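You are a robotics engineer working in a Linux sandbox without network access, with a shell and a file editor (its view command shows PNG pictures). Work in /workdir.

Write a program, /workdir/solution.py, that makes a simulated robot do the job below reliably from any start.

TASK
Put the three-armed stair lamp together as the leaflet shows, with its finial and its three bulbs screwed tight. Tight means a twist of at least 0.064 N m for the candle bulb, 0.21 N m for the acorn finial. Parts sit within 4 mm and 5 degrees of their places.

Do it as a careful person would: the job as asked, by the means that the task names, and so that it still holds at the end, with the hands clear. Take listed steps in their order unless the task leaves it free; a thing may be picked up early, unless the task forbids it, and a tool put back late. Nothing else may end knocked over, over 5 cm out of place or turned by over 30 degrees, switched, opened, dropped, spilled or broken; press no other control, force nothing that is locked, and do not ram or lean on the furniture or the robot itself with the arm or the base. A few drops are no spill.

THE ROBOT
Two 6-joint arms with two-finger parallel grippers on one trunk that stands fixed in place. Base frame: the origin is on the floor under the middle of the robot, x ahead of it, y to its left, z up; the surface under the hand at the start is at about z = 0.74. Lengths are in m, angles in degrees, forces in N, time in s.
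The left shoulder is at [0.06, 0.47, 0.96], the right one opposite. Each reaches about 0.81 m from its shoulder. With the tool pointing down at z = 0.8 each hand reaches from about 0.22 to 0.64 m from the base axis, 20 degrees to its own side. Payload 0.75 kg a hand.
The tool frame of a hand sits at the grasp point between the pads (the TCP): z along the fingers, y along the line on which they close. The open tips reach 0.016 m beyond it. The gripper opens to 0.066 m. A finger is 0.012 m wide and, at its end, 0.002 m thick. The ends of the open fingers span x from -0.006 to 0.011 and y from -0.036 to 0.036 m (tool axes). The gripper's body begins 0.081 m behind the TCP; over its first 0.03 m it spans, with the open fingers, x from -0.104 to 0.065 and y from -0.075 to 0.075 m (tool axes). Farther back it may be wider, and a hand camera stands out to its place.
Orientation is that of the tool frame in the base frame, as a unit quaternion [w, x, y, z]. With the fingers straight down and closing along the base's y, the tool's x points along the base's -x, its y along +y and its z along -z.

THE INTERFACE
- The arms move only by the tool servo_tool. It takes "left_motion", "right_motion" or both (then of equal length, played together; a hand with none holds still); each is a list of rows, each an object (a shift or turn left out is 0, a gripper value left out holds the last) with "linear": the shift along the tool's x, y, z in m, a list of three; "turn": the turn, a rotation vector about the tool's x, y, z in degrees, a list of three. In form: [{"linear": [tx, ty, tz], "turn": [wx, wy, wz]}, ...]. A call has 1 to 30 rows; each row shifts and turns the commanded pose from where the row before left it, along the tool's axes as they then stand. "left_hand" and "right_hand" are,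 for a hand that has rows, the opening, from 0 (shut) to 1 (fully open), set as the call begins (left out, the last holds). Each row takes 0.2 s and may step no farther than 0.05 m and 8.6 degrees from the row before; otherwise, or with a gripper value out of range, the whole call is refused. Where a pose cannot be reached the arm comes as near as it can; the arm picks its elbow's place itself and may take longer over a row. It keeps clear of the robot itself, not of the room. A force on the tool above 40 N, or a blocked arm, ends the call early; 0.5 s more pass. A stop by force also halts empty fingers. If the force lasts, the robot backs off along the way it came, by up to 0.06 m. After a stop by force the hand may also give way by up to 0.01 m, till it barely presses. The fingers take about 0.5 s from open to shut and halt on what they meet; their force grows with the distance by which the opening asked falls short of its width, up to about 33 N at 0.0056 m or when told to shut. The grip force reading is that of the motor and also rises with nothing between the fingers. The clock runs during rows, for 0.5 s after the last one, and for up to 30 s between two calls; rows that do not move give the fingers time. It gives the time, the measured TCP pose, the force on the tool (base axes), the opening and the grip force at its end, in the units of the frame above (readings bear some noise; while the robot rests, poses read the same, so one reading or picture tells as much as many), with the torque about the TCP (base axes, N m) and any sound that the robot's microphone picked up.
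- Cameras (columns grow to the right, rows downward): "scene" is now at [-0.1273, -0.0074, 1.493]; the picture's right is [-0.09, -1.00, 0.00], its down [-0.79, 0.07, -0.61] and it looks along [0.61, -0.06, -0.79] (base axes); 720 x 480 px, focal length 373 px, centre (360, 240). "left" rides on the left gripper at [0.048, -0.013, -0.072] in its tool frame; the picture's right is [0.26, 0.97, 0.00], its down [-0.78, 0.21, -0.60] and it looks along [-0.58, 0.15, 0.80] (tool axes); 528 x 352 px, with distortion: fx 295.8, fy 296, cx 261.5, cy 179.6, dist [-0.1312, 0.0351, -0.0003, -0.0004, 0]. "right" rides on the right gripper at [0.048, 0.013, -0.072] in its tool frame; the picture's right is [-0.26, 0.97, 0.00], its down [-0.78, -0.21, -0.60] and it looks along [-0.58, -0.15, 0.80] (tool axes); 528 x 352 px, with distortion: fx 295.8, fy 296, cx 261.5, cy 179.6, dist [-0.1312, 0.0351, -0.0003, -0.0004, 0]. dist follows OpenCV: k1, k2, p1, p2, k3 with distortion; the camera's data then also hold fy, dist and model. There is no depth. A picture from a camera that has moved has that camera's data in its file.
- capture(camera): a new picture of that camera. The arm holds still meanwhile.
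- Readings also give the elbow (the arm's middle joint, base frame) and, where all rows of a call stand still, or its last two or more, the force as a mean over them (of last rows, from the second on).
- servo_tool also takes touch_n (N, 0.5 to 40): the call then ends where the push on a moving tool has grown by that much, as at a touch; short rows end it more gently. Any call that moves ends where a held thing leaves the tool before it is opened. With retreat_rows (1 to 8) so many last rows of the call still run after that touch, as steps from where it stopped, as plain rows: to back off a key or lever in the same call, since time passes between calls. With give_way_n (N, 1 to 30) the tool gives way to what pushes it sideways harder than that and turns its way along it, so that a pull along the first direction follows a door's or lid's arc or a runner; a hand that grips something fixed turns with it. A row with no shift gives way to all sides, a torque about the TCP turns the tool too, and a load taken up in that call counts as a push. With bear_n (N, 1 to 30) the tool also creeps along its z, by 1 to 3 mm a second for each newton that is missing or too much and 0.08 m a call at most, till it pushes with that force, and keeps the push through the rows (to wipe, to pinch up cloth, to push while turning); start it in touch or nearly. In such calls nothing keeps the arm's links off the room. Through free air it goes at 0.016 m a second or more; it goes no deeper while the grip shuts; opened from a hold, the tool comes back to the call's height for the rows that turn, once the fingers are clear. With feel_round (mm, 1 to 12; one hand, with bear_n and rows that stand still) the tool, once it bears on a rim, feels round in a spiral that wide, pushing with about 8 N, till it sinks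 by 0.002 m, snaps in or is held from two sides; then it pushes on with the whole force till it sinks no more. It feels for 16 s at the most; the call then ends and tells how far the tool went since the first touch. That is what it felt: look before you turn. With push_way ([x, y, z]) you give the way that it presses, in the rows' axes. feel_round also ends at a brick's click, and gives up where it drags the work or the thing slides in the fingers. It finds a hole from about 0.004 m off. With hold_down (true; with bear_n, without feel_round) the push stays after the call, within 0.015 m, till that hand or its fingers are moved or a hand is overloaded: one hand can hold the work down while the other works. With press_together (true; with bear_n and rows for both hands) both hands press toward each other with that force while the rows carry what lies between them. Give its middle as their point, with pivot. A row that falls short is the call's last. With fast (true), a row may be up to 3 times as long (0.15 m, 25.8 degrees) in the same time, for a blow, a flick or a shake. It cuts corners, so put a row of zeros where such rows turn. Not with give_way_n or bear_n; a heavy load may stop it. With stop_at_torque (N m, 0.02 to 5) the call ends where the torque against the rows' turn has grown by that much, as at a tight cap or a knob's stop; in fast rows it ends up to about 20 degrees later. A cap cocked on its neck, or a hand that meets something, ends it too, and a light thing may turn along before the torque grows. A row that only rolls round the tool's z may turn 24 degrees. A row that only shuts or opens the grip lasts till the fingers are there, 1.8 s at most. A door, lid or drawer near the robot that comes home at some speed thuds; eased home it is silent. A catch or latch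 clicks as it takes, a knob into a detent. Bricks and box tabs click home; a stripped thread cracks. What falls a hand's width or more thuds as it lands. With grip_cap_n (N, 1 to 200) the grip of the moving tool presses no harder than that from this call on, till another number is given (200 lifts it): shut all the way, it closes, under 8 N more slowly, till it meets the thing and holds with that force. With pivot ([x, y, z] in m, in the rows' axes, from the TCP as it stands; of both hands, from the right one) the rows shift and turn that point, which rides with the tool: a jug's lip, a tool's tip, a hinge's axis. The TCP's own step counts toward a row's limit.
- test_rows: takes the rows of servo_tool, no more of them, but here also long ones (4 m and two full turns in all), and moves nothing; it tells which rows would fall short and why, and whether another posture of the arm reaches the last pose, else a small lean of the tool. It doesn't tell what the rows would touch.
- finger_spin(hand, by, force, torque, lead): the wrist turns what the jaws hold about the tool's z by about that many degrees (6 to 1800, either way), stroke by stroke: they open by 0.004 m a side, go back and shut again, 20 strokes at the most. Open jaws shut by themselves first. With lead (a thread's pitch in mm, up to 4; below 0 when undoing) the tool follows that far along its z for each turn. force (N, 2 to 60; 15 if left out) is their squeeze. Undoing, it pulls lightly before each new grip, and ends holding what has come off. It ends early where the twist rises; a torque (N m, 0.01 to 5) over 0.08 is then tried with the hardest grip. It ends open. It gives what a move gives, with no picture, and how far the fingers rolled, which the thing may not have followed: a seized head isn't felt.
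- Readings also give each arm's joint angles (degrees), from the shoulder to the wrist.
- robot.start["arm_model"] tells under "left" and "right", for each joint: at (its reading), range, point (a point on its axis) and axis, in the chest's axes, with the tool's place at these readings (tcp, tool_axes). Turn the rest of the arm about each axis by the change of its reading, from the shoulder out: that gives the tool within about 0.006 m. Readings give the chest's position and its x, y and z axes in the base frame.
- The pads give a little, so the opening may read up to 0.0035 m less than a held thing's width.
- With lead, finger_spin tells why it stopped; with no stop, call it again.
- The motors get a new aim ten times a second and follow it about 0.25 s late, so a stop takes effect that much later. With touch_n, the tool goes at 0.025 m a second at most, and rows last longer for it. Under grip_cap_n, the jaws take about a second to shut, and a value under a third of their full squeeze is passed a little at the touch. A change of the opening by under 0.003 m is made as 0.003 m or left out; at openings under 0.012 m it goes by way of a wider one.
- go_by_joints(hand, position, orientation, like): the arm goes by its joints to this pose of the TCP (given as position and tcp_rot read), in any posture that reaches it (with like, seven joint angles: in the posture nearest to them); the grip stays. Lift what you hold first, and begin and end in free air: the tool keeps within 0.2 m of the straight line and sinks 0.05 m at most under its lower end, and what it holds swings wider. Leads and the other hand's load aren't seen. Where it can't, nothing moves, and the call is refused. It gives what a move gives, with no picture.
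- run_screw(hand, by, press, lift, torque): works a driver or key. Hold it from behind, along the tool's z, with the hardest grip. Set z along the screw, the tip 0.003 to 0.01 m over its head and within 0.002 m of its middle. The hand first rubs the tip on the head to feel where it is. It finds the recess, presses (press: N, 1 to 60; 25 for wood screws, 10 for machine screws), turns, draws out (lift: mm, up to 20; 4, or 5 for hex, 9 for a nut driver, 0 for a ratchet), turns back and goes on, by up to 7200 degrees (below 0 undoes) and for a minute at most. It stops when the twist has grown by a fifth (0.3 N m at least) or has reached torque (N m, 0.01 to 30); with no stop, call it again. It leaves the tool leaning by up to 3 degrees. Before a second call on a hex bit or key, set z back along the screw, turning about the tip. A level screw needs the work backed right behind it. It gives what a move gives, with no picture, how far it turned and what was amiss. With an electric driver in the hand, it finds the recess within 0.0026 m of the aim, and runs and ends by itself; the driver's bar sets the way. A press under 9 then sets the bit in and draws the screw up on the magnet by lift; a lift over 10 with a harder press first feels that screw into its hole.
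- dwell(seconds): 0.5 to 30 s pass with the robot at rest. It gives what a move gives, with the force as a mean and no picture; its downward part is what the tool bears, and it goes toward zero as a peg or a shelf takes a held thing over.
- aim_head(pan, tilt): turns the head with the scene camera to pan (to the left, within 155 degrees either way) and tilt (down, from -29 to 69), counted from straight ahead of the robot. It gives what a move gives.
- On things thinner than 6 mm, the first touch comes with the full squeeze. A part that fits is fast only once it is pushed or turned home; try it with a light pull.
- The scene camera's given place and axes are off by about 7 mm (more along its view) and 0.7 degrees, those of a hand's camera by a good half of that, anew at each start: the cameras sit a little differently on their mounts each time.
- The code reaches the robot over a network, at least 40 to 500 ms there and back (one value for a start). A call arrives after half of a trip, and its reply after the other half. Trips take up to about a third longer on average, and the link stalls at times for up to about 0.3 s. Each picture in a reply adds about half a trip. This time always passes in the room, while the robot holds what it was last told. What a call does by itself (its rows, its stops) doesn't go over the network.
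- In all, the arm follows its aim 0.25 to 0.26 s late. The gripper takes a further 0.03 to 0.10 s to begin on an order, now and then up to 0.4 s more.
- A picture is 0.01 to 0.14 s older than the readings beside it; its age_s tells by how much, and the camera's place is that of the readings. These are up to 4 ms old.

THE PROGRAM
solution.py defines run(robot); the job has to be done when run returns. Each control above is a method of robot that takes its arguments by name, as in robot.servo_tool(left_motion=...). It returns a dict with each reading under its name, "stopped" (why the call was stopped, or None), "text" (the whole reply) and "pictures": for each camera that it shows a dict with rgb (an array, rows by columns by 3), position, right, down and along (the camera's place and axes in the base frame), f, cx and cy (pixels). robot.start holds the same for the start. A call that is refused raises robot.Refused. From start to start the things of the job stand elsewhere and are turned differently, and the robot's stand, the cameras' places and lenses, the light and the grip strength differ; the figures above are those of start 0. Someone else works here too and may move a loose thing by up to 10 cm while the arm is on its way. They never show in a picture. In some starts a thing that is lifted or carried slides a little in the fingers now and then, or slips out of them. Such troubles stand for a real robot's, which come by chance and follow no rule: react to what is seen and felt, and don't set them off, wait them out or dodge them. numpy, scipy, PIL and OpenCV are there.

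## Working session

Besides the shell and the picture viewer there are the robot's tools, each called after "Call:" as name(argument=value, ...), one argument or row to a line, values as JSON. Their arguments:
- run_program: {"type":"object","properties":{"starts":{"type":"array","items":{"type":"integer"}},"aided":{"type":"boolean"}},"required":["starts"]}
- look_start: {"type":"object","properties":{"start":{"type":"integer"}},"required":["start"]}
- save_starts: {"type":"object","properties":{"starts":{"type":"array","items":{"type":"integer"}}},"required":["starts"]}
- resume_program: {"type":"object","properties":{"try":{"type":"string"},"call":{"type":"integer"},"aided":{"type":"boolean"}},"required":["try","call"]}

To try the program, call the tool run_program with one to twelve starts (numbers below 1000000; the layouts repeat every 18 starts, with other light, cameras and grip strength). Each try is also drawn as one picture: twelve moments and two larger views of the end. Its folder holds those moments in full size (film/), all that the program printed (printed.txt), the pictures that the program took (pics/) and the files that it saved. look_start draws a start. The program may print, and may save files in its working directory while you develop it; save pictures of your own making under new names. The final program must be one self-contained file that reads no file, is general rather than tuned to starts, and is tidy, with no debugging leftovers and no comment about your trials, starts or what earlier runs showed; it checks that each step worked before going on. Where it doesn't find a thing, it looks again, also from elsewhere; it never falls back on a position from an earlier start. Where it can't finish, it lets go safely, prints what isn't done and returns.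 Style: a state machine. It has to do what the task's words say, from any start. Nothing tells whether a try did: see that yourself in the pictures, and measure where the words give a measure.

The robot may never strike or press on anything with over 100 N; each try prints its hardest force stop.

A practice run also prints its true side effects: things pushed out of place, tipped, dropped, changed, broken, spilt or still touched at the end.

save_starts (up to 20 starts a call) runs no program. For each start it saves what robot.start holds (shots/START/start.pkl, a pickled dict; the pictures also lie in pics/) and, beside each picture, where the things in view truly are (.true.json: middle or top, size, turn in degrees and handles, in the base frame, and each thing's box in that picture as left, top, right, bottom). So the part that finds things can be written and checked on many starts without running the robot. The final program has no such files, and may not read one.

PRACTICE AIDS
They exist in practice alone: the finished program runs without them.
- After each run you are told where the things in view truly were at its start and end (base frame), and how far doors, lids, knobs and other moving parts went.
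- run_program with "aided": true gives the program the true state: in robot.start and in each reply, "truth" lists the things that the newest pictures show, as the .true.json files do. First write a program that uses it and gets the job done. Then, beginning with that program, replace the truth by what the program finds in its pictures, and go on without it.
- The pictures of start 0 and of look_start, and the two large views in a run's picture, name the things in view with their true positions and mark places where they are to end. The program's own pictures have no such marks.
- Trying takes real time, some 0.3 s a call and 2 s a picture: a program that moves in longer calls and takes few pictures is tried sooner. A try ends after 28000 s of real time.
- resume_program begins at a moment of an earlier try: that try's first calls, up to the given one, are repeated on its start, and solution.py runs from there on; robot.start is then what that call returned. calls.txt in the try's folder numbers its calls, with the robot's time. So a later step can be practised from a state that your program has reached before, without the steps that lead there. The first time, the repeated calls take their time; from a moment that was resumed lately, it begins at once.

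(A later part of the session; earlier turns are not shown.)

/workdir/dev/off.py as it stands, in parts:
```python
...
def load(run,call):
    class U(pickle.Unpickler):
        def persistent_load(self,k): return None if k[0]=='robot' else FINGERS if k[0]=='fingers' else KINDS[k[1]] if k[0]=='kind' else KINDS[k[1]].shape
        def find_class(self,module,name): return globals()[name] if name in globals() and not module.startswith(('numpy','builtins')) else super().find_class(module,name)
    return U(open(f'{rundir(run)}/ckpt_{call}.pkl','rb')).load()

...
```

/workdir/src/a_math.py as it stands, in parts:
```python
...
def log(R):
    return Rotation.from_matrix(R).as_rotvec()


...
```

View /workdir/tmp/a.png

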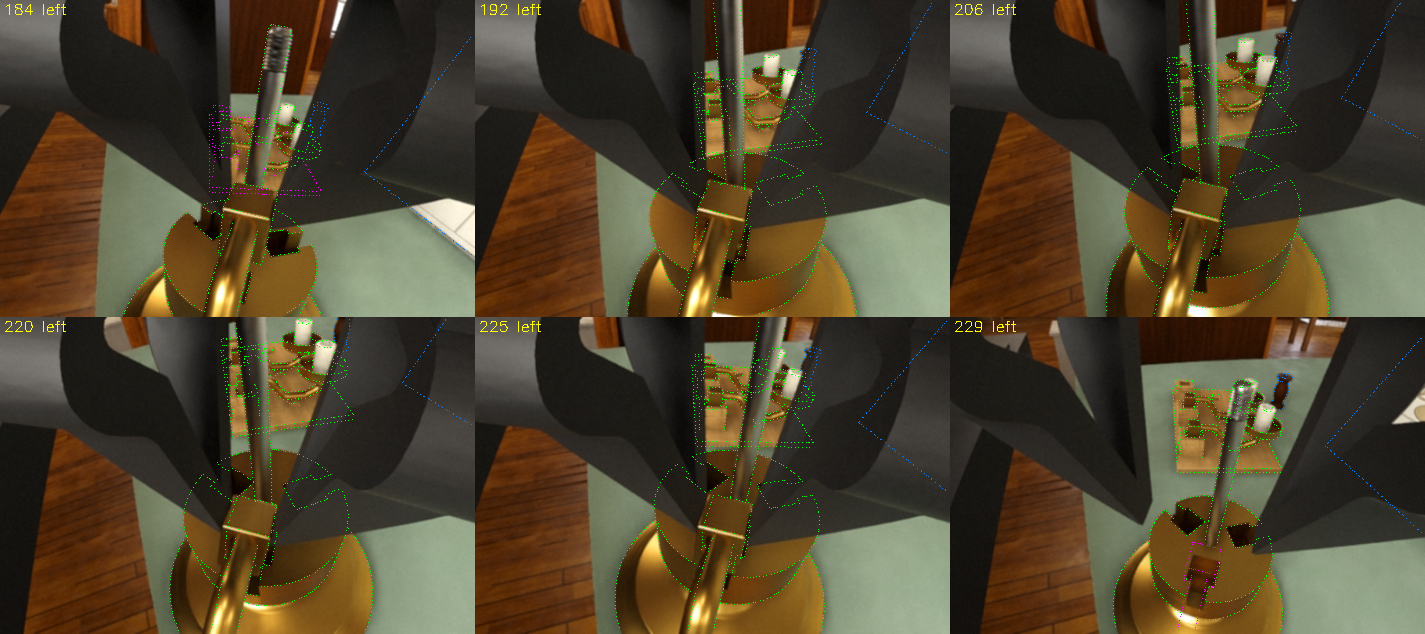

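```bash
cd /workdir && cat > tmp/e1.py <<'E'
# true block height / offset at each 'seen' of arm insertions
import pickle,glob,sys,re,numpy as np
np.set_printoptions(precision=1,suppress=True,linewidth=200)
for run in sys.argv[1:]:
    L=pickle.load(open(glob.glob(f'/workdir/runs/*{run}')[-1]+'/log.pkl','rb')); on=False; print('==',run)
    for n in L['notes']:
        if n[0]!='say': continue
        s=n[2]
        if s.startswith('take arm'): take=s[:42]
        if s.startswith('put '): on=s.startswith('put arm on foot'); on and print(n[1],take,s[-55:]); line=''
        if on and (s.strip().startswith(('seen','pressed','wiggled','released','TROUBLE'))):
            m=re.match(r'\s*(\w+) \[(.*?)\]',s); v=np.array(m.group(2).split(),float) if m and m.group(1) in('seen','pressed','wiggled') else None
            if v is not None and v[2]<23:
                t=''
                if m.group(1)=='seen':
                    tr=L['calls'][n[1]-1][2].get('truth',[]); f=[x for x in tr if x['name']=='lamp foot']
                    a=[x for x in tr if x['name']=='lamp arm' and f and np.hypot(*(np.array(x['centre'])-f[0]['centre'])[:2])<.1]
                    a=sorted(a,key=lambda x:-x['centre'][2])[:1]
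                    t=f"<{a[0]['centre'][2]*1e3-826:.0f}/{a[0]['tilt']}>" if a else '<>'
                line+=f" {m.group(1)[0]}{v[2]:.1f}({v[0]:.0f},{v[1]:.0f}){t}"
            elif v is None: print('   ',line,'|',s[:60]); line=''; on=on and not s.startswith('rel')
E
python3 tmp/e1.py 018_start45 018_start54 018_start47 018_start42 | cut -c1-700 | head -60
```

```text
== 018_start45
178 take arm 7 left pitch 25.0 yaw 180.0 cost  ] cost 1.47 [ 65.12  39.45  73.5  -19.12  80.59 125.01]
     p19.0(4,-2) p18.7(3,-2) s19.2(2,-2)<23/11> s22.4(2,-2)<16/6> p19.2(3,-3) p19.0(3,-3) s19.3(3,-3)<25/12> s22.4(3,-2)<18/4> p17.7(3,-3) p16.9(1,-3) s17.2(1,-3)<38/17> s14.3(-3,2)<24/4> p14.1(-3,2) w13.9(0,-1) s13.8(-0,-1)<24/4> | released False [ 0.5  -0.61 12.46] 0.98 []
== 018_start54
170 take arm 9 left pitch 25.0 yaw 180.0 cost  ] cost 1.37 [ 59.35  18.88 111.67 -18.83  24.38  29.01]
     p19.6(1,-4) p18.6(1,-3) s18.9(1,-3)<21/10> s20.6(-4,-0)<18/3> p18.7(3,-3) p18.2(-0,-2) s18.6(0,-2)<25/10> s18.6(-0,0)<14/4> p18.3(2,-4) p18.2(-0,-2) s18.6(0,-2)<23/9> s12.0(1,0)<7/4> p11.8(1,0) w11.9(0,0) s12.3(2,1)<8/3> | released True [ 2.58  1.04 12.89] 0.87 [([0.287, 0.121, 0.83
263 take arm 8 left pitch 25.0 yaw 180.0 cost   1.53 [  44.69   45.71   63.53   19.23   85.85 -122.18]
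     p20.5(4,-3) p18.0(1,-0) s18.0(1,-0)<24/11> s14.9(1,1)<11/3> p12.0(1,0) w10.7(1,0) s11.5(1,1)<9/1> | released False [2.04 0.67 8.69] 1.34 [([0.412, 0.092, 0.824]
315 take arm 7 left pitch 20.0 yaw 180.0 cost  ] cost 3.05 [ 63.76  50.28  53.13 -18.    93.27 142.83]
     p19.8(3,-3) p19.7(3,-3) s20.0(2,-3)<25/9> s22.5(-0,4)<19/3> p20.5(4,-2) p20.4(3,-2) s21.0(3,-2)<25/7> s16.8(2,-0)<11/4> p16.5(2,-0) w11.5(2,-0) s11.9(2,-0)<7/4> | released True [-0.52 -0.26 14.3 ] 2.04 [([0.324, -0.002, 0.8
== 018_start47
175 take arm 9 left pitch 25.0 yaw 180.0 cost  ] cost 1.49 [ 66.38  23.61 102.85 -28.52  44.42  81.2 ]
     p20.2(2,-3) p16.1(1,-0) s16.0(1,-0)<21/10> s9.6(1,0)<6/2> p9.7(1,0) w9.8(1,0) s9.8(1,0)<6/2> | released True [3.43 1.18 9.8 ] 0.48 [([0.256, 0.08, 0.829], 
233 take arm 7 left pitch 25.0 yaw 180.0 cost  ] cost 1.31 [ 42.27  30.82  89.96  31.47  61.16 -98.95]
     p20.2(3,-3) p20.3(2,-3) s20.2(2,-3)<25/10> s11.5(1,0)<7/3> p11.6(1,-0) w9.8(1,-0) s9.7(2,0)<6/2> | released True [ 0.91  0.85 12.91] 2.52 [([0.376, 0.126, 0.82
284 take arm 8 left pitch -37.5 yaw 120.0 cost 57.41] cost 17.13 [45.83 53.11 52.   39.83 74.39 88.87]
     p18.4(3,-4) p19.9(1,-3) s21.3(-0,-2)<30/14> s22.9(-0,3)<18/5> p22.4(4,-2) s22.9(-0,3)<33/13> p18.9(4,-4) p18.7(2,-1) s19.4(1,0)<29/12> p16.8(4,-4) p16.2(-1,1) s19.6(-3,5)<28/8> | TROUBLE the arm does not find its way in
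348 take arm 8 left pitch -37.5 yaw 120.0 cost 57.35] cost 27.41 [40.79 53.66 62.12 63.87 72.09 69.59]
     p18.7(4,-3) p18.8(1,1) s18.9(-0,1)<29/12> p19.3(5,-2) p18.9(1,2) s17.4(2,2)<28/12> s12.7(1,2)<12/3> p10.2(2,-1) w8.2(1,-0) s6.7(1,2)<7/1> | released True [ 1.62  0.29 -2.74] 0.99 [([0.356, 0.0, 0.824]
== 018_start42
209 take arm 7 left pitch 25.0 yaw 180.0 cost  ] cost 1.45 [ 44.89  15.72 116.92  35.5   29.97 -62.91]
     p19.7(1,-4) p19.4(0,-3) s20.1(0,-2)<28/12> s22.1(-1,-3)<21/1> p20.6(-0,-5) p20.5(-0,-5) s20.7(0,-4)<30/13> s20.8(-4,-7)<21/1> p19.8(2,-4) p19.5(0,-2) s20.3(1,-1)<29/14> s22.5(-1,-2)<22/1> p20.6(1,-4) p20.6(1,-3) s20.8(1,-3)<30/14> s22.9(-0,-4)<22/1> | TROUBLE the arm does not find its way in
276 take arm 7 left pitch 25.0 yaw 180.0 cost  7] cost 3.1 [ 46.21  17.06 113.66  27.44  33.03 -53.46]
     p20.9(1,-4) p20.8(1,-4) s21.2(1,-3)<30/14> p21.1(1,-5) p21.1(1,-5) s21.1(1,-4)<27/11> s22.5(-2,-6)<21/0> p19.9(1,-4) p19.8(1,-4) s20.3(1,-4)<25/10> s22.4(-4,-5)<17/4> p20.1(1,-4) p20.0(0,-3) s20.2(0,-2)<27/12> s22.3(-4,-3)<21/0> | TROUBLE the arm does not find its way in
378 take arm 9 left pitch 20.0 yaw 180.0 cost  ] cost 1.49 [ 45.89  16.88 112.9   26.3   35.47 -51.61]
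     p19.8(1,-4) p19.6(0,-3) s19.9(0,-2)<26/10> s22.2(-5,-3)<19/2> p20.0(1,-4) p19.8(-0,-3) s20.2(0,-2)<28/12> s22.1(-4,-4)<21/0> p19.8(-1,-5) p19.8(-1,-4) s20.2(-0,-4)<29/13> s22.0(-1,-5)<21/0> p20.1(-0,-5) p20.1(-1,-4) s20.3(-0,-3)<30/13> s22.1(-5,-5)<21/0> | TROUBLE the arm does not find its way in
445 take arm 9 left pitch 20.0 yaw 180.0 cost  ] cost 2.26 [ 46.46  17.67 111.19  23.64  36.96 -49.55]
     p19.7(2,-3) p19.8(0,-2) s20.1(0,-2)<29/13> s22.3(-4,-3)<21/0> p19.8(2,-3) p19.6(-0,-2) s20.1(0,-2)<29/13> s22.4(-4,-4)<21/0> p19.1(2,-4) p18.8(2,-3) s19.6(2,-3)<24/10> s12.3(2,0)<8/3> p9.4(1,0) w9.7(-0,-0) s9.9(2,-0)<7/2> | released False [-1.44 -0.4  14.68] 2.93 [([0.314, 0.163, 0.8
1608 take arm 8 right pitch 25.0 yaw 180.0 cost ] cost 1.49 [ 69.7   41.79  70.49 -15.66  45.32  36.06]
     p19.9(2,-4) p19.6(2,-2) s20.2(2,-3)<27/13> p20.2(2,-3) p20.2(1,-3) s20.6(1,-4)<27/13> p22.0(2,-3) p22.1(2,-3) s22.7(2,-4)<28/12> p22.1(2,-3) | TROUBLE the arm does not find its way in
1671 take arm 8 right pitch 25.0 yaw 180.0 cost 5] cost 2.2 [ 69.71  41.49  71.65 -16.96  43.5   36.44]
     p22.6(-2,-6) p22.4(-3,-5) p20.5(2,-3) p20.6(2,-3) s20.9(2,-4)<27/13> p20.5(2,-3) p20.4(2,-3) s21.0(2,-4)<25/11> p22.3(-1,-5) p22.4(-2,-4) s22.8(-2,-5)<25/11> | TROUBLE the arm does not find its way in
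1836 take arm 7 right pitch 25.0 yaw 180.0 cost ] cost 2.91 [ 69.72  42.03  69.78 -16.23  46.16  36.15]
     p19.8(2,-4) p16.6(1,0) s17.4(2,-1)<26/14> s10.5(0,-0)<7/2> p9.9(1,0) w9.5(1,0) s9.8(-1,-0)<7/1> | released True [-0.74  0.21  8.52] 0.92 [([0.27, 0.043, 0.823
```

```bash
cd /workdir && python3 dev/lg.py 018_start45 176 225 -f | grep -E "fit (foot|arm#7)|seen" | cut -c1-150
```

```text
178   fit arm#7 s0.74 n103 [-0.2  1.2 -0.4  1.4 -0.4 -0.3] sig [1.6 1.5 2.  1.4 1.4 1. ]
184   fit arm#7 s0.76 n103 [-1.2  1.3  1.   0.2 -0.7  2.2] sig [0.8 0.8 0.6 0.5 0.5 0.9]
184   fit foot#3 s0.92 n317 [ 0.4  0.   0.2 -1.2 -2.7  0.2] sig [0.2 0.2 0.3 0.8 0.7 0.7]
184   seen [ 1.79  3.04 48.18] virtual [ 1.31  2.88 48.39] tilt [ 0.51 -1.22  0.44] F [ 0.4 -0.2  0.2] e 0.3
186   fit arm#7 s0.71 n105 [-0.1  0.3  0.9  0.2 -0.9  1.1] sig [0.7 0.6 0.5 0.4 0.4 0.7]
186   fit foot#3 s0.92 n320 [ 0.1  0.2 -0.  -0.2 -0.8  0.5] sig [0.1 0.1 0.2 0.5 0.5 0.5]
186   seen [ 1.61 -4.3  30.9 ] virtual [ 0.79 -4.34 30.7 ] tilt [-9.17 -8.88  0.58] F [-2.2  3.4  0. ] e 0.6
192   fit arm#7 s0.75 n103 [ 3.3 -1.3  0.  -0.1 -0.3 -2.7] sig [1.1 0.9 0.4 0.5 0.5 1.3]
192   fit foot#3 s0.90 n345 [ 0.2  0.1  0.1  0.2 -0.3  0.2] sig [0.1 0.1 0.2 0.4 0.4 0.4]
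192   seen [ 2.4  -2.43 19.18] virtual [-3.17  2.12 16.13] tilt [-9.3  -7.3  -0.06] F [-5.  3.  3.] e 1.2
194   fit arm#7 s0.76 n103 [ 2.5 -0.4  1.   1.   0.3 -2.3] sig [1.2 0.9 0.4 0.5 0.5 1.4]
194   fit foot#3 s0.89 n345 [ 0.2 -0.  -0.2 -0.5 -0.7  0.2] sig [0.1 0.1 0.2 0.5 0.4 0.5]
194   seen [ 2.36 -1.61 22.45] virtual [-1.27  0.14 11.42] tilt [-0.05  1.55 -0.31] F [-2.   0.6 10.9] e 2.8
196   fit arm#7 s0.68 n103 [ 0.8  0.2  0.7  0.2 -0.4 -0.3] sig [1.  0.7 0.4 0.4 0.4 1.1]
196   fit foot#3 s0.91 n320 [ 0.2 -0.1  0.   0.1 -0.5  0.2] sig [0.1 0.1 0.1 0.3 0.3 0.3]
196   seen [ 0.1  -6.3  30.04] virtual [-0.42 -6.4  30.13] tilt [-1.14  2.38  0.28] F [ 0.9  0.  -3.7] e 1.0
199   fit arm#7 s0.70 n104 [ 1.1  0.5  0.4  0.  -0.9  0.2] sig [0.7 0.6 0.3 0.3 0.3 0.8]
199   fit foot#3 s0.91 n337 [ 0.1  0.1  0.  -0.  -0.2  0.5] sig [0.1 0.1 0.1 0.5 0.4 0.5]
199   seen [ 5.31 -1.46 35.33] virtual [ 4.8  -1.66 35.13] tilt [-8.84 -9.2  -0.17] F [ 0.9  0.8 -0.6] e 0.7
206   fit arm#7 s0.71 n103 [ 1.8 -0.2  0.1  0.1 -0.3 -1.3] sig [1.1 0.9 0.4 0.5 0.4 1.3]
206   fit foot#3 s0.91 n357 [ 0.2  0.1  0.   0.1 -0.1  0.1] sig [0.1 0.1 0.1 0.4 0.4 0.4]
206   seen [ 3.22 -2.52 19.33] virtual [-2.75  2.37 15.98] tilt [-9.72 -8.1  -0.43] F [-5.9  4.8  5.4] e 1.1
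208   fit arm#7 s0.75 n102 [ 1.5  0.3  0.5  0.5 -0.  -1. ] sig [1.2 0.9 0.3 0.4 0.5 1.4]
208   fit foot#3 s0.88 n358 [ 0.1 -0.  -0.1 -0.3 -0.6  0.2] sig [0.1 0.1 0.1 0.5 0.4 0.5]
208   seen [ 3.32 -1.72 22.35] virtual [-0.79  0.05 11.25] tilt [-0.1   0.44  0.18] F [-4.5  3.8  6.2] e 1.2
210   fit arm#7 s0.73 n103 [  6.1  -4.1  -0.2   5.5   8.1 -14.6] sig [1.  0.7 0.3 0.4 0.4 1.1]
210   fit foot#3 s0.92 n346 [ 0.1 -0.1  0.  -0.2 -0.2  0.4] sig [0.1 0.1 0.1 0.3 0.3 0.3]
210   seen [-9.01 -4.63 24.27] virtual [-9.52 -4.65 23.93] tilt [-0.86  8.32  0.45] F [ 0.1  0.1 -2.9] e 0.8
212   fit foot#3 s0.86 n349 [ 0.2  0.  -0.   0.2  0.1  0.2] sig [0.1 0.1 0.1 0.5 0.4 0.5]
212   fit arm#7 s0.78 n103 [-0.3 -0.7  0.  -0.5 -0.7  1.2] sig [1.2 1.1 0.6 0.5 0.7 1.5]
212   seen [ 2.67 -2.02 36.62] virtual [ 1.91 -1.84 36.52] tilt [-8.63 -8.83 -0.15] F [-1.7  2.1 -1.5] e 0.6
220   fit foot#3 s0.84 n350 [ 0.1  0.  -0.   0.2 -0.2  0.4] sig [0.1 0.1 0.1 0.4 0.4 0.5]
220   fit arm#7 s0.79 n102 [-0.  -0.3 -0.1 -0.3 -0.5  0.7] sig [1.3 1.  0.5 0.6 0.6 1.5]
220   seen [ 1.29 -3.21 17.2 ] virtual [-2.23  2.27 16.02] tilt [-8.58 -9.05 -0.45] F [-4.   5.6 -2.2] e 1.2
222   fit foot#3 s0.87 n375 [ 0.  -0.1 -0.  -0.5 -0.5  0.5] sig [0.1 0.1 0.1 0.4 0.4 0.5]
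222   fit arm#7 s0.76 n94 [ 1.7 -0.6  0.3  1.   0.7 -2.6] sig [1.3 1.  0.4 0.5 0.5 1.5]
222   seen [-2.65  1.54 14.27] virtual [-1.5   0.48 10.68] tilt [0.22 1.15 0.53] F [ 1.  -2.2  2.9] e 0.9
225   fit foot#3 s0.87 n378 [ 0.1 -0.1  0.3 -0.1  0.  -0. ] sig [0.1 0.1 0.1 0.3 0.3 0.3]
225   fit arm#7 s0.79 n93 [ 1.3 -1.6 -0.3  0.5  1.  -3.1] sig [1.3 1.  0.4 0.5 0.5 1.6]
225   seen [-0.18 -1.27 13.75] virtual [-0.84  0.31  8.06] tilt [0.35 0.87 0.51] F [-0.8  0.1  0.4] e 0.2
```

```bash
cd /workdir && wc -l src/*.py && ls
```

```text
   163 src/a_math.py
    57 src/b_arm.py
   237 src/c_solid.py
   170 src/d_parts.py
   305 src/e_view.py
   145 src/f_belief.py
   243 src/g_hand.py
   333 src/h_world.py
   104 src/i_find.py
   276 src/j_plan.py
   377 src/k_carry.py
   270 src/l_job.py
  2680 total
build.sh
dev
exp
pics
runs
shots
solution.py
src
start0
tmp
```

```bash
cd /workdir && cat src/k_carry.py
```

```text
# ---------------------------------------------------------------- handling one thing

class Grasp:
    """One hand's hold on one thing, from the approach to the release."""

    def __init__(self, world, thing, source, row):
        self.world, self.thing, self.kind, self.hand = world, thing, thing.kind, source.hand
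        self.source, self.q = source.place, source.q[row]
        self.relation = inv(thing.T) @ source.tools[row]
        self.width, self.point = thing.kind.width[row], thing.kind.points[row]
        self.opening, self.held, self.rescues, self.over = opening_for(self.width), 0.0, 0, True
        self.firm = on_block(self.relation)
        say('take', self.kind.name, world.things.index(thing), self.hand.name, 'pitch', self.kind.pitch[row] / DEG, 'yaw', self.kind.yaw[row] / DEG, 'cost', source.cost[row], self.q / DEG)

    def tool(self, back=0.0):
        return self.thing.T @ self.relation @ shift(z=-back)

    def see(self, *more):
        return self.world.look(self.hand, [*more, self.thing]).outcome.get(self.thing)

    def approach(self):
        world, hand = self.world, self.hand
        world.park(world.other(hand))
        hand.set_opening(self.opening)
        world.travel(hand, hand.posture_near(self.tool(STANDOFF), self.q))
        for back, pace in ((26 * MM, 20 * MM), (0, 6 * MM)):
            if not self.see():
                self.thing.checked = False
                raise Trouble(f'the {self.kind.name} is not where it was')
            self.over = False
            hand.glide(self.tool(back), pace)
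        hand.settle(self.tool(), within=1 * MM, tries=3)
        say('settled', untwist(inv(self.tool()) @ hand.T) / ([DEG] * 3 + [MM] * 3))

    def close(self):
        hand, thing = self.hand, self.thing
        thing.pass_to(hand)
        hand.set_opening(0, self.kind.squeeze)
        say('grip', hand.opening / MM, self.width / MM)
        if not -5.5 * MM < hand.opening - self.width < 2 * MM:
            thing.pass_to(self.source.parent)
            thing.checked = False
            raise Trouble(f'the fingers did not close on the {self.kind.name} as they should')
        hand.load, self.held = thing, hand.opening
        thing.grip, thing.seat, thing.done, thing.turns = self.point, None, False, 0
        point = apply(thing.T, self.point)
        frame = pose(hand.T[:3, :3], point)
        thing.loosen((2, 0.7, 2), (0.3, 2, 0.3), frame)
        centred = moved(thing.T, -apply(inv(hand.T), point)[1] * hand.T[:3, 1])
        thing.pull(centred, 1e3, (1e3, 0.2, 1e3), frame, hand)

    def watch(self, pivot, *more):
        """Measures the thing in the hand, where it may have turned by about this many degrees."""
        frame = pose(self.hand.T[:3, :3], apply(self.thing.T, self.point))
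        self.thing.loosen(pivot * np.array([0.03, 0.4, 0.03] if self.firm else [0.3, 1, 0.3]), 0.1 * pivot, frame)
        if not any(self.see(*more) for _ in range(2)):
            raise Trouble(f'the {self.kind.name} does not show in the fingers as it should')

    def lift(self):
        self.hand.glide(moved(self.hand.T, self.source.clear_height * UP), 8 * MM, free=False)
        self.hand.learn_sag()
        self.watch(1)
        say('in hand', untwist(self.relation @ self.thing.local) / ([DEG] * 3 + [MM] * 3), 'sag', self.hand.sag / DEG)

    def drag(self, place):
        """Slides the thing over the table to a place; the growing lag of the arm supplies the force."""
        hand, thing = self.hand, self.thing
        sag, height = hand.sag, hand.T[2, 3]
        for _ in range(16):
            way = (place.T[:3, 3] - thing.T[:3, 3]) * (1, 1, 0)
            say('drag', way / MM, heading(thing.T[:3, 0]) / DEG, force(hand))
            if norm(way) < 6 * MM:
                break
            goal = moved(hand.T, unit(way) * min(norm(way), 35 * MM) + (height + 1 * MM - hand.T[2, 3]) * UP)
            hand.glide(goal, 5 * MM, free=False)
            hand.learn_sag()
            thing.loosen(2, 1, shift(*hand.T[:3, 3]))
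            self.see()
        hand.sag = sag

    def holds(self):
        return self.hand.opening > self.held - 4 * MM

    def rise(self):
        """Takes the held thing straight up until it is clear of all else."""
        hand, thing = self.hand, self.thing
        for _ in range(6):
            if self.world.load_clearance(thing, thing.T[None], self.world.obstacles(but=[thing]))[0] > 15 * MM:
                break
            hand.glide(moved(hand.T, 20 * MM * UP), 5 * MM, free=False)
        hand.learn_sag()

    def give_up(self, parent=None):
        """From now on the thing does not go with the hand."""
        thing = self.thing
        thing.pass_to(parent)
        self.hand.load = thing.grip = None
        thing.checked = False
        thing.loosen(1.5, 1.5, thing.level_frame)
        if thing.kind.name == 'foot':
            level = shift(*thing.T[:2, 3], TABLE_Z) @ rz(heading(thing.T[:3, 0]))
            thing.pull(level, (0.1, 0.1, 1e3), (1e3, 1e3, 0.1), shift(*thing.T[:3, 3]))

    def withdraw(self):
        """Opens the fingers and backs away along them."""
        self.hand.set_opening(self.opening)
        self.over = True
        self.hand.glide(self.hand.T @ shift(z=-STANDOFF), 10 * MM)

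    def release(self, parent=None):
        thing = self.thing
        self.hand.relax()
        self.give_up(parent)
        self.withdraw()
        thing.checked = bool(self.see())
        find_seat(self.world, thing)
        say('released', thing.checked, thing.seat and (inv(thing.seat.T) @ thing.T)[:3, 3] / MM, lean(thing.T) / DEG, truth_near(thing))

    def abandon(self):
        """Lowers the thing until it meets what is below it, and lets go."""
        hand, thing = self.hand, self.thing
        for _ in range(30):
            room = self.world.load_clearance(thing, thing.T[None], self.world.obstacles(but=[thing]))[0]
            if room < 1.5 * MM or not self.holds():
                break
            hand.glide(moved(hand.frames(hand.rest)[-1], -room * UP), 5 * MM, free=False)
        self.release()


class Fastening(Grasp):
    """Work on a part that stands in its seat, with the easiest of the grasps for which a price is given."""

    def __init__(self, world, thing, height, price):
        self.seat, self.height = thing.seat, height
        place = Place(self.seat.local @ shift(z=height), self.seat.parent)
        options = [Access(world, hand, thing, place, world.obstacles(but=[thing])) for hand in world.hands]
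        access = min(options, key=lambda option: (option.cost + price(option)).min())
        cost = access.cost + price(access)
        if not np.isfinite(cost.min()):
            raise Trouble(f'no hand reaches the {thing.kind.name} in its seat')
        super().__init__(world, thing, access, np.argmin(cost))
        self.facing = (inv(self.seat.T) @ access.tools[np.argmin(cost)])[:3, :3]

    def believe(self, off):
        """Takes it that the part stands this far off its seat."""
        self.thing.put(self.seat.local @ off, self.seat.parent)
        self.thing.loosen(0.7, 0.7, self.thing.T)


class Pushing(Fastening):
    """The shut fingertips on the block of a lamp arm that stands part way in its pocket."""

    TIP, BLOCK_TOP = np.array([7, 0, 16]) * MM, np.array([-89, 0, -29.9]) * MM
    DROOP = shift(1.4 * MM, 0, -1.6 * MM) @ ry(2 * DEG)

    def __init__(self, world, thing):
        super().__init__(world, thing, HALF_IN + 3 * MM, lambda _: np.where(on_block(thing.kind.grasps), 0, np.inf))
        self.opening, self.height = 0.0, max(self.seat.error(thing)[2], HALF_IN) + 6 * MM

    def top(self, height):
        return apply(self.seat.T, self.BLOCK_TOP + height * UP)

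    def tool(self, back=0.0):
        return pose(self.seat.T[:3, :3] @ self.facing, self.top(self.height)) @ shift(*-self.TIP) @ shift(z=-back)

    def fasten(self):
        for goal in (self.height - 12 * MM, -4 * MM, -10 * MM):
            self.hand.slide_to(self.TIP, self.top(goal), 2.5 * MM, False)
        rest = (apply(self.hand.T, self.TIP) - self.top(0))[2]
        say('pushed', (apply(self.hand.T, self.TIP) - self.top(0)) / MM, force(self.hand), truth_near(self.thing))
        self.hand.slide_to(self.TIP, self.top(25 * MM), 8 * MM, False)
        self.thing.checked = False
        if not -4 * MM < rest < 4.5 * MM:
            self.thing.loosen(2, (2, 2, 6), self.thing.level_frame)
            raise Trouble('the arm does not go home in its pocket')
        self.believe(self.DROOP)
        self.withdraw()


class Screwing(Fastening):
    """A hold from straight above on a part that stands on its thread."""

    DEPTH = 6 * MM

    def __init__(self, world, thing):
        def price(access):
            return np.where(thing.kind.pitch == 0, np.nan_to_num(access.q[:, 5] / (60 * DEG)) ** 2, np.inf)

        super().__init__(world, thing, self.thread_left(thing), price)

    @staticmethod
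    def thread_left(thing):
        return max(thing.kind.thread - thing.turns * thing.kind.lead * MM, 0)

    def tool(self, back=0.0):
        return self.seat.T @ pose(self.facing, (self.thread_left(self.thing) + self.point[2] + self.DEPTH + back) * UP)

    def fasten(self):
        """Turns the part a turn at a time, setting the hand anew between, until the twist has risen."""
        hand, thing, kind = self.hand, self.thing, self.kind
        while not thing.spins_idly:
            reply = self.world.call('finger_spin', hand=hand.name, by=360, force=min(kind.squeeze, 30),
                                    torque=kind.torque, lead=kind.lead)
            hand.guess_aim()
            thing.turns += abs(reply['fingers rolled']) / 360
            say('spin', reply['fingers rolled'], reply['strokes'], reply['stopped'], thing.turns, hand.q / DEG, (inv(self.tool()) @ hand.T)[:3, 3] / MM, hand.opening / MM)
            tight = 'torque asked for' in (reply['stopped'] or '')
            if reply['stopped'] and not tight:
                raise Trouble(f'the {kind.name} could not be turned: {reply["stopped"]}')
            self.believe(shift(z=self.thread_left(thing)))
            if tight and self.thread_left(thing) < 0.5 * kind.thread:
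                self.believe(np.eye(4))
                return self.withdraw()
            hand.set_opening(self.opening)
            self.see(self.seat.parent)
            say('now', self.seat.error(thing) / MM, truth_near(thing))
            if tight:
                raise Trouble(f'the {kind.name} binds on its thread')
            self.facing = (rz(heading((inv(self.seat.T) @ hand.T)[:3, 1]) - np.pi / 2) @ TOOL_DOWN)[:3, :3]
            hand.settle(self.tool(), within=1 * MM, tries=3)
        raise Trouble(f'the {kind.name} does not take its thread')


class Setting:
    """Brings a held thing to the best of some places and sets it in. Heights count from where it is to end."""

    def __init__(self, grasp, places):
        self.grasp, self.world, self.hand, self.thing = grasp, grasp.world, grasp.hand, grasp.thing
        held = inv(self.thing.local)[None]
        if self.thing.kind.is_round:
            held = rz(np.arange(YAWS) * 2 * np.pi / YAWS + np.pi / 2 - heading(held[0, :3, 1])) @ held
        obstacles = self.world.obstacles(but=[self.thing])
        options = [Access(self.world, self.hand, self.thing, place, obstacles, held, grasp.width) for place in places]
        access = min(options, key=lambda a: a.cost[a.best] + a.place.cost, default=None)
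        if access is None or not access.open:
            raise Trouble(f'the {self.thing.kind.name} cannot be set down as it is held')
        self.place, self.q, self.tilt = access.place, access.q[access.best], np.zeros(3)
        self.end = self.thing.kind.thread * self.place.in_lamp
        self.spin = (inv(self.place.T) @ access.tools[access.best] @ self.thing.local)[:3, :3]
        say('put', self.thing.kind.name, 'on', self.place.parent and self.place.parent.kind.name, self.place.T[:3, 3] / MM, 'cost', access.cost[access.best], self.q / DEG)

    @property
    def peg(self):
        return apply(self.thing.local, self.place.peg)

    def spot(self, height, aside=(0, 0)):
        return apply(self.place.T, self.place.peg + (*aside, 0)) + height * UP

    def tool(self, height, aside=(0, 0)):
        R = self.place.T[:3, :3] @ exp(self.tilt) @ self.spin
        return pose(R, self.spot(height, aside)) @ shift(*-self.place.peg) @ inv(self.thing.local)

    @property
    def off(self):
        """How far the peg lies beside its way in."""
        d = apply(self.thing.T, self.place.peg) - self.spot(0)
        return (self.place.T[:3, :3].T @ (d - d[2] * UP))[:2]

    @property
    def height(self):
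        return (apply(self.thing.T, self.place.peg) - self.spot(0))[2]

    def watch(self, pivot):
        self.grasp.watch(pivot, *filter(None, [self.place.parent]))
        self.say('seen')

    def arrive(self):
        self.world.travel(self.hand, self.hand.posture_near(self.tool(self.place.clear_height), self.q))
        self.watch(1)
        if self.place.parent and self.place.parent.misses:
            raise Trouble(f'the {self.place.parent.kind.name} is not where it was')

    def hover(self, height, aside=(0, 0), within=0.8 * MM):
        """Comes down in short steps, each of which also mends the sideways error."""
        hand = self.hand
        q = hand.posture_near(self.tool(height - 6 * MM, aside), hand.q)
        if not within_limits(q) or self.world.clearance(hand, q[None], hand.opening,
                                                        self.world.obstacles(but=[self.thing]))[0] < 0:
            raise Trouble(f'no room to set the {self.thing.kind.name} in as it is held')
        if self.place.depth > height + 10 * MM:
            hand.settle(self.tool(self.place.depth + 8 * MM), self.peg, 2 * MM, 3)
            hand.slide_to(self.peg, self.spot(height + 10 * MM), 8 * MM)
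        hand.settle(self.tool(height + 10 * MM, aside), self.peg, 3 * MM, 3)
        self.watch(0.5)
        hand.settle(self.tool(height + 8 * MM, aside), self.peg, 4 * MM, 2)
        for _ in range(7):
            if self.height < height + 1 * MM and norm(self.off - aside) < within:
                break
            hand.slide_to(self.peg, self.spot(max(height, self.height - 3 * MM), aside), free=False)
            if hand.effort > 1.8:
                break
            hand.learn_sag()
        self.say('hover')

    def press(self, height, aside=(0, 0)):
        self.hand.slide_to(self.peg, self.spot(height, aside), 2.5 * MM, False)
        self.say('pressed')

    def wiggle(self, start, end, radius, rock=0.0):
        """Circles while it presses from one height to another, and rocks by so many degrees."""
        poses = []
        for k in range(1, 25):
            size, angle = min(1, k / 3, (24 - k) / 6), k * np.pi / 4
            self.tilt = size * rock * DEG * np.array([0.4 * np.cos(0.75 * angle), np.sin(0.75 * angle), 0])
            aside = size * radius * np.array([np.cos(angle), np.sin(angle)])
            poses.append(self.tool(start + (end - start) * min(1, k / 18), aside))
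        self.hand.follow(poses, False)
        self.say('wiggled')

    def straighten(self):
        """Rights a block whose corner is in the pocket, pressing it into that corner."""
        keys, poses = np.array([(-5, 2.4, 1), (-7, 1.5, 0.25), (-10, 0, 0)]), []
        for height, aside, tilt in [*np.linspace(keys[0], keys[1], 7)[1:], *np.linspace(keys[1], keys[2], 5)[1:]]:
            self.tilt = tilt * CORNER_FIRST
            poses.append(self.tool(self.place.depth + height * MM, (-aside * MM, aside * MM)))
        self.hand.follow(poses, False)

    def enter_corner_first(self):
        """A square block finds its pocket tilted: one corner dips in and is drawn into the pocket's corner."""
        depth, inside = self.place.depth, np.array([3, -3]) * MM
        self.tilt = CORNER_FIRST
        self.hover(depth + 3 * MM, inside, 1.5 * MM)
        self.press(depth - 4.5 * MM, inside)
        self.press(depth - 5 * MM, -0.8 * inside)
        self.watch(3)
        if self.height > depth + 0.5 * MM or norm(self.off) > 4.5 * MM:
            return False
        self.straighten()
        self.watch(3)
        return self.height < depth - 3.5 * MM and norm(self.off) < 3.5 * MM

    def enter_straight(self):
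        gate = self.place.gate
        inside = gate - min(3 * MM, (gate - self.end) / 2)
        self.hover(gate + 2 * MM)
        self.press(gate - 5 * MM)
        self.watch(2)
        if self.height > inside:
            self.wiggle(self.height - 2 * MM, self.height - 3 * MM, 2 * MM)
            self.watch(2)
        return self.height < inside

    def enter(self):
        if self.place.depth == 0:
            self.hover(5 * MM, within=3 * MM)
            return
        for _ in range(4):
            if self.enter_corner_first() if self.place.peg.any() else self.enter_straight():
                return
            self.hand.glide(moved(self.hand.T, 15 * MM * UP), 5 * MM, free=False)
            self.hand.learn_sag()
            self.watch(2)
        raise Trouble(f'the {self.thing.kind.name} does not find its way in')

    def lower(self):
        """Presses on lightly until the thing is down or goes no farther; a block only until it is half in."""
        if self.place.peg.any():
            self.press(HALF_IN - 3 * MM)
            self.wiggle(self.height - 2 * MM, HALF_IN - 4 * MM, 1 * MM, 1.5)
            return self.watch(3)
        stuck = 0
        for _ in range(20):
            before = self.height
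            step = 7 if before < 16 * MM or before > self.place.gate - 18 * MM else 14
            goal = max(before - step * MM, self.end - 3 * MM)
            self.press(goal)
            if self.height < self.end + 1 * MM:
                break
            if self.height > max(goal + 3 * MM, self.end + 2.5 * MM) and self.place.depth:
                self.wiggle(self.height - 1 * MM, self.height - 4 * MM, (2 + 0.5 * stuck) * MM)
                self.watch(1)
            stuck = stuck + 1 if self.height > before - 1 * MM else 0
            if stuck >= (1 if self.height < 2.5 * MM or self.thing.kind.torque else 3):
                break
        self.watch(1)
```

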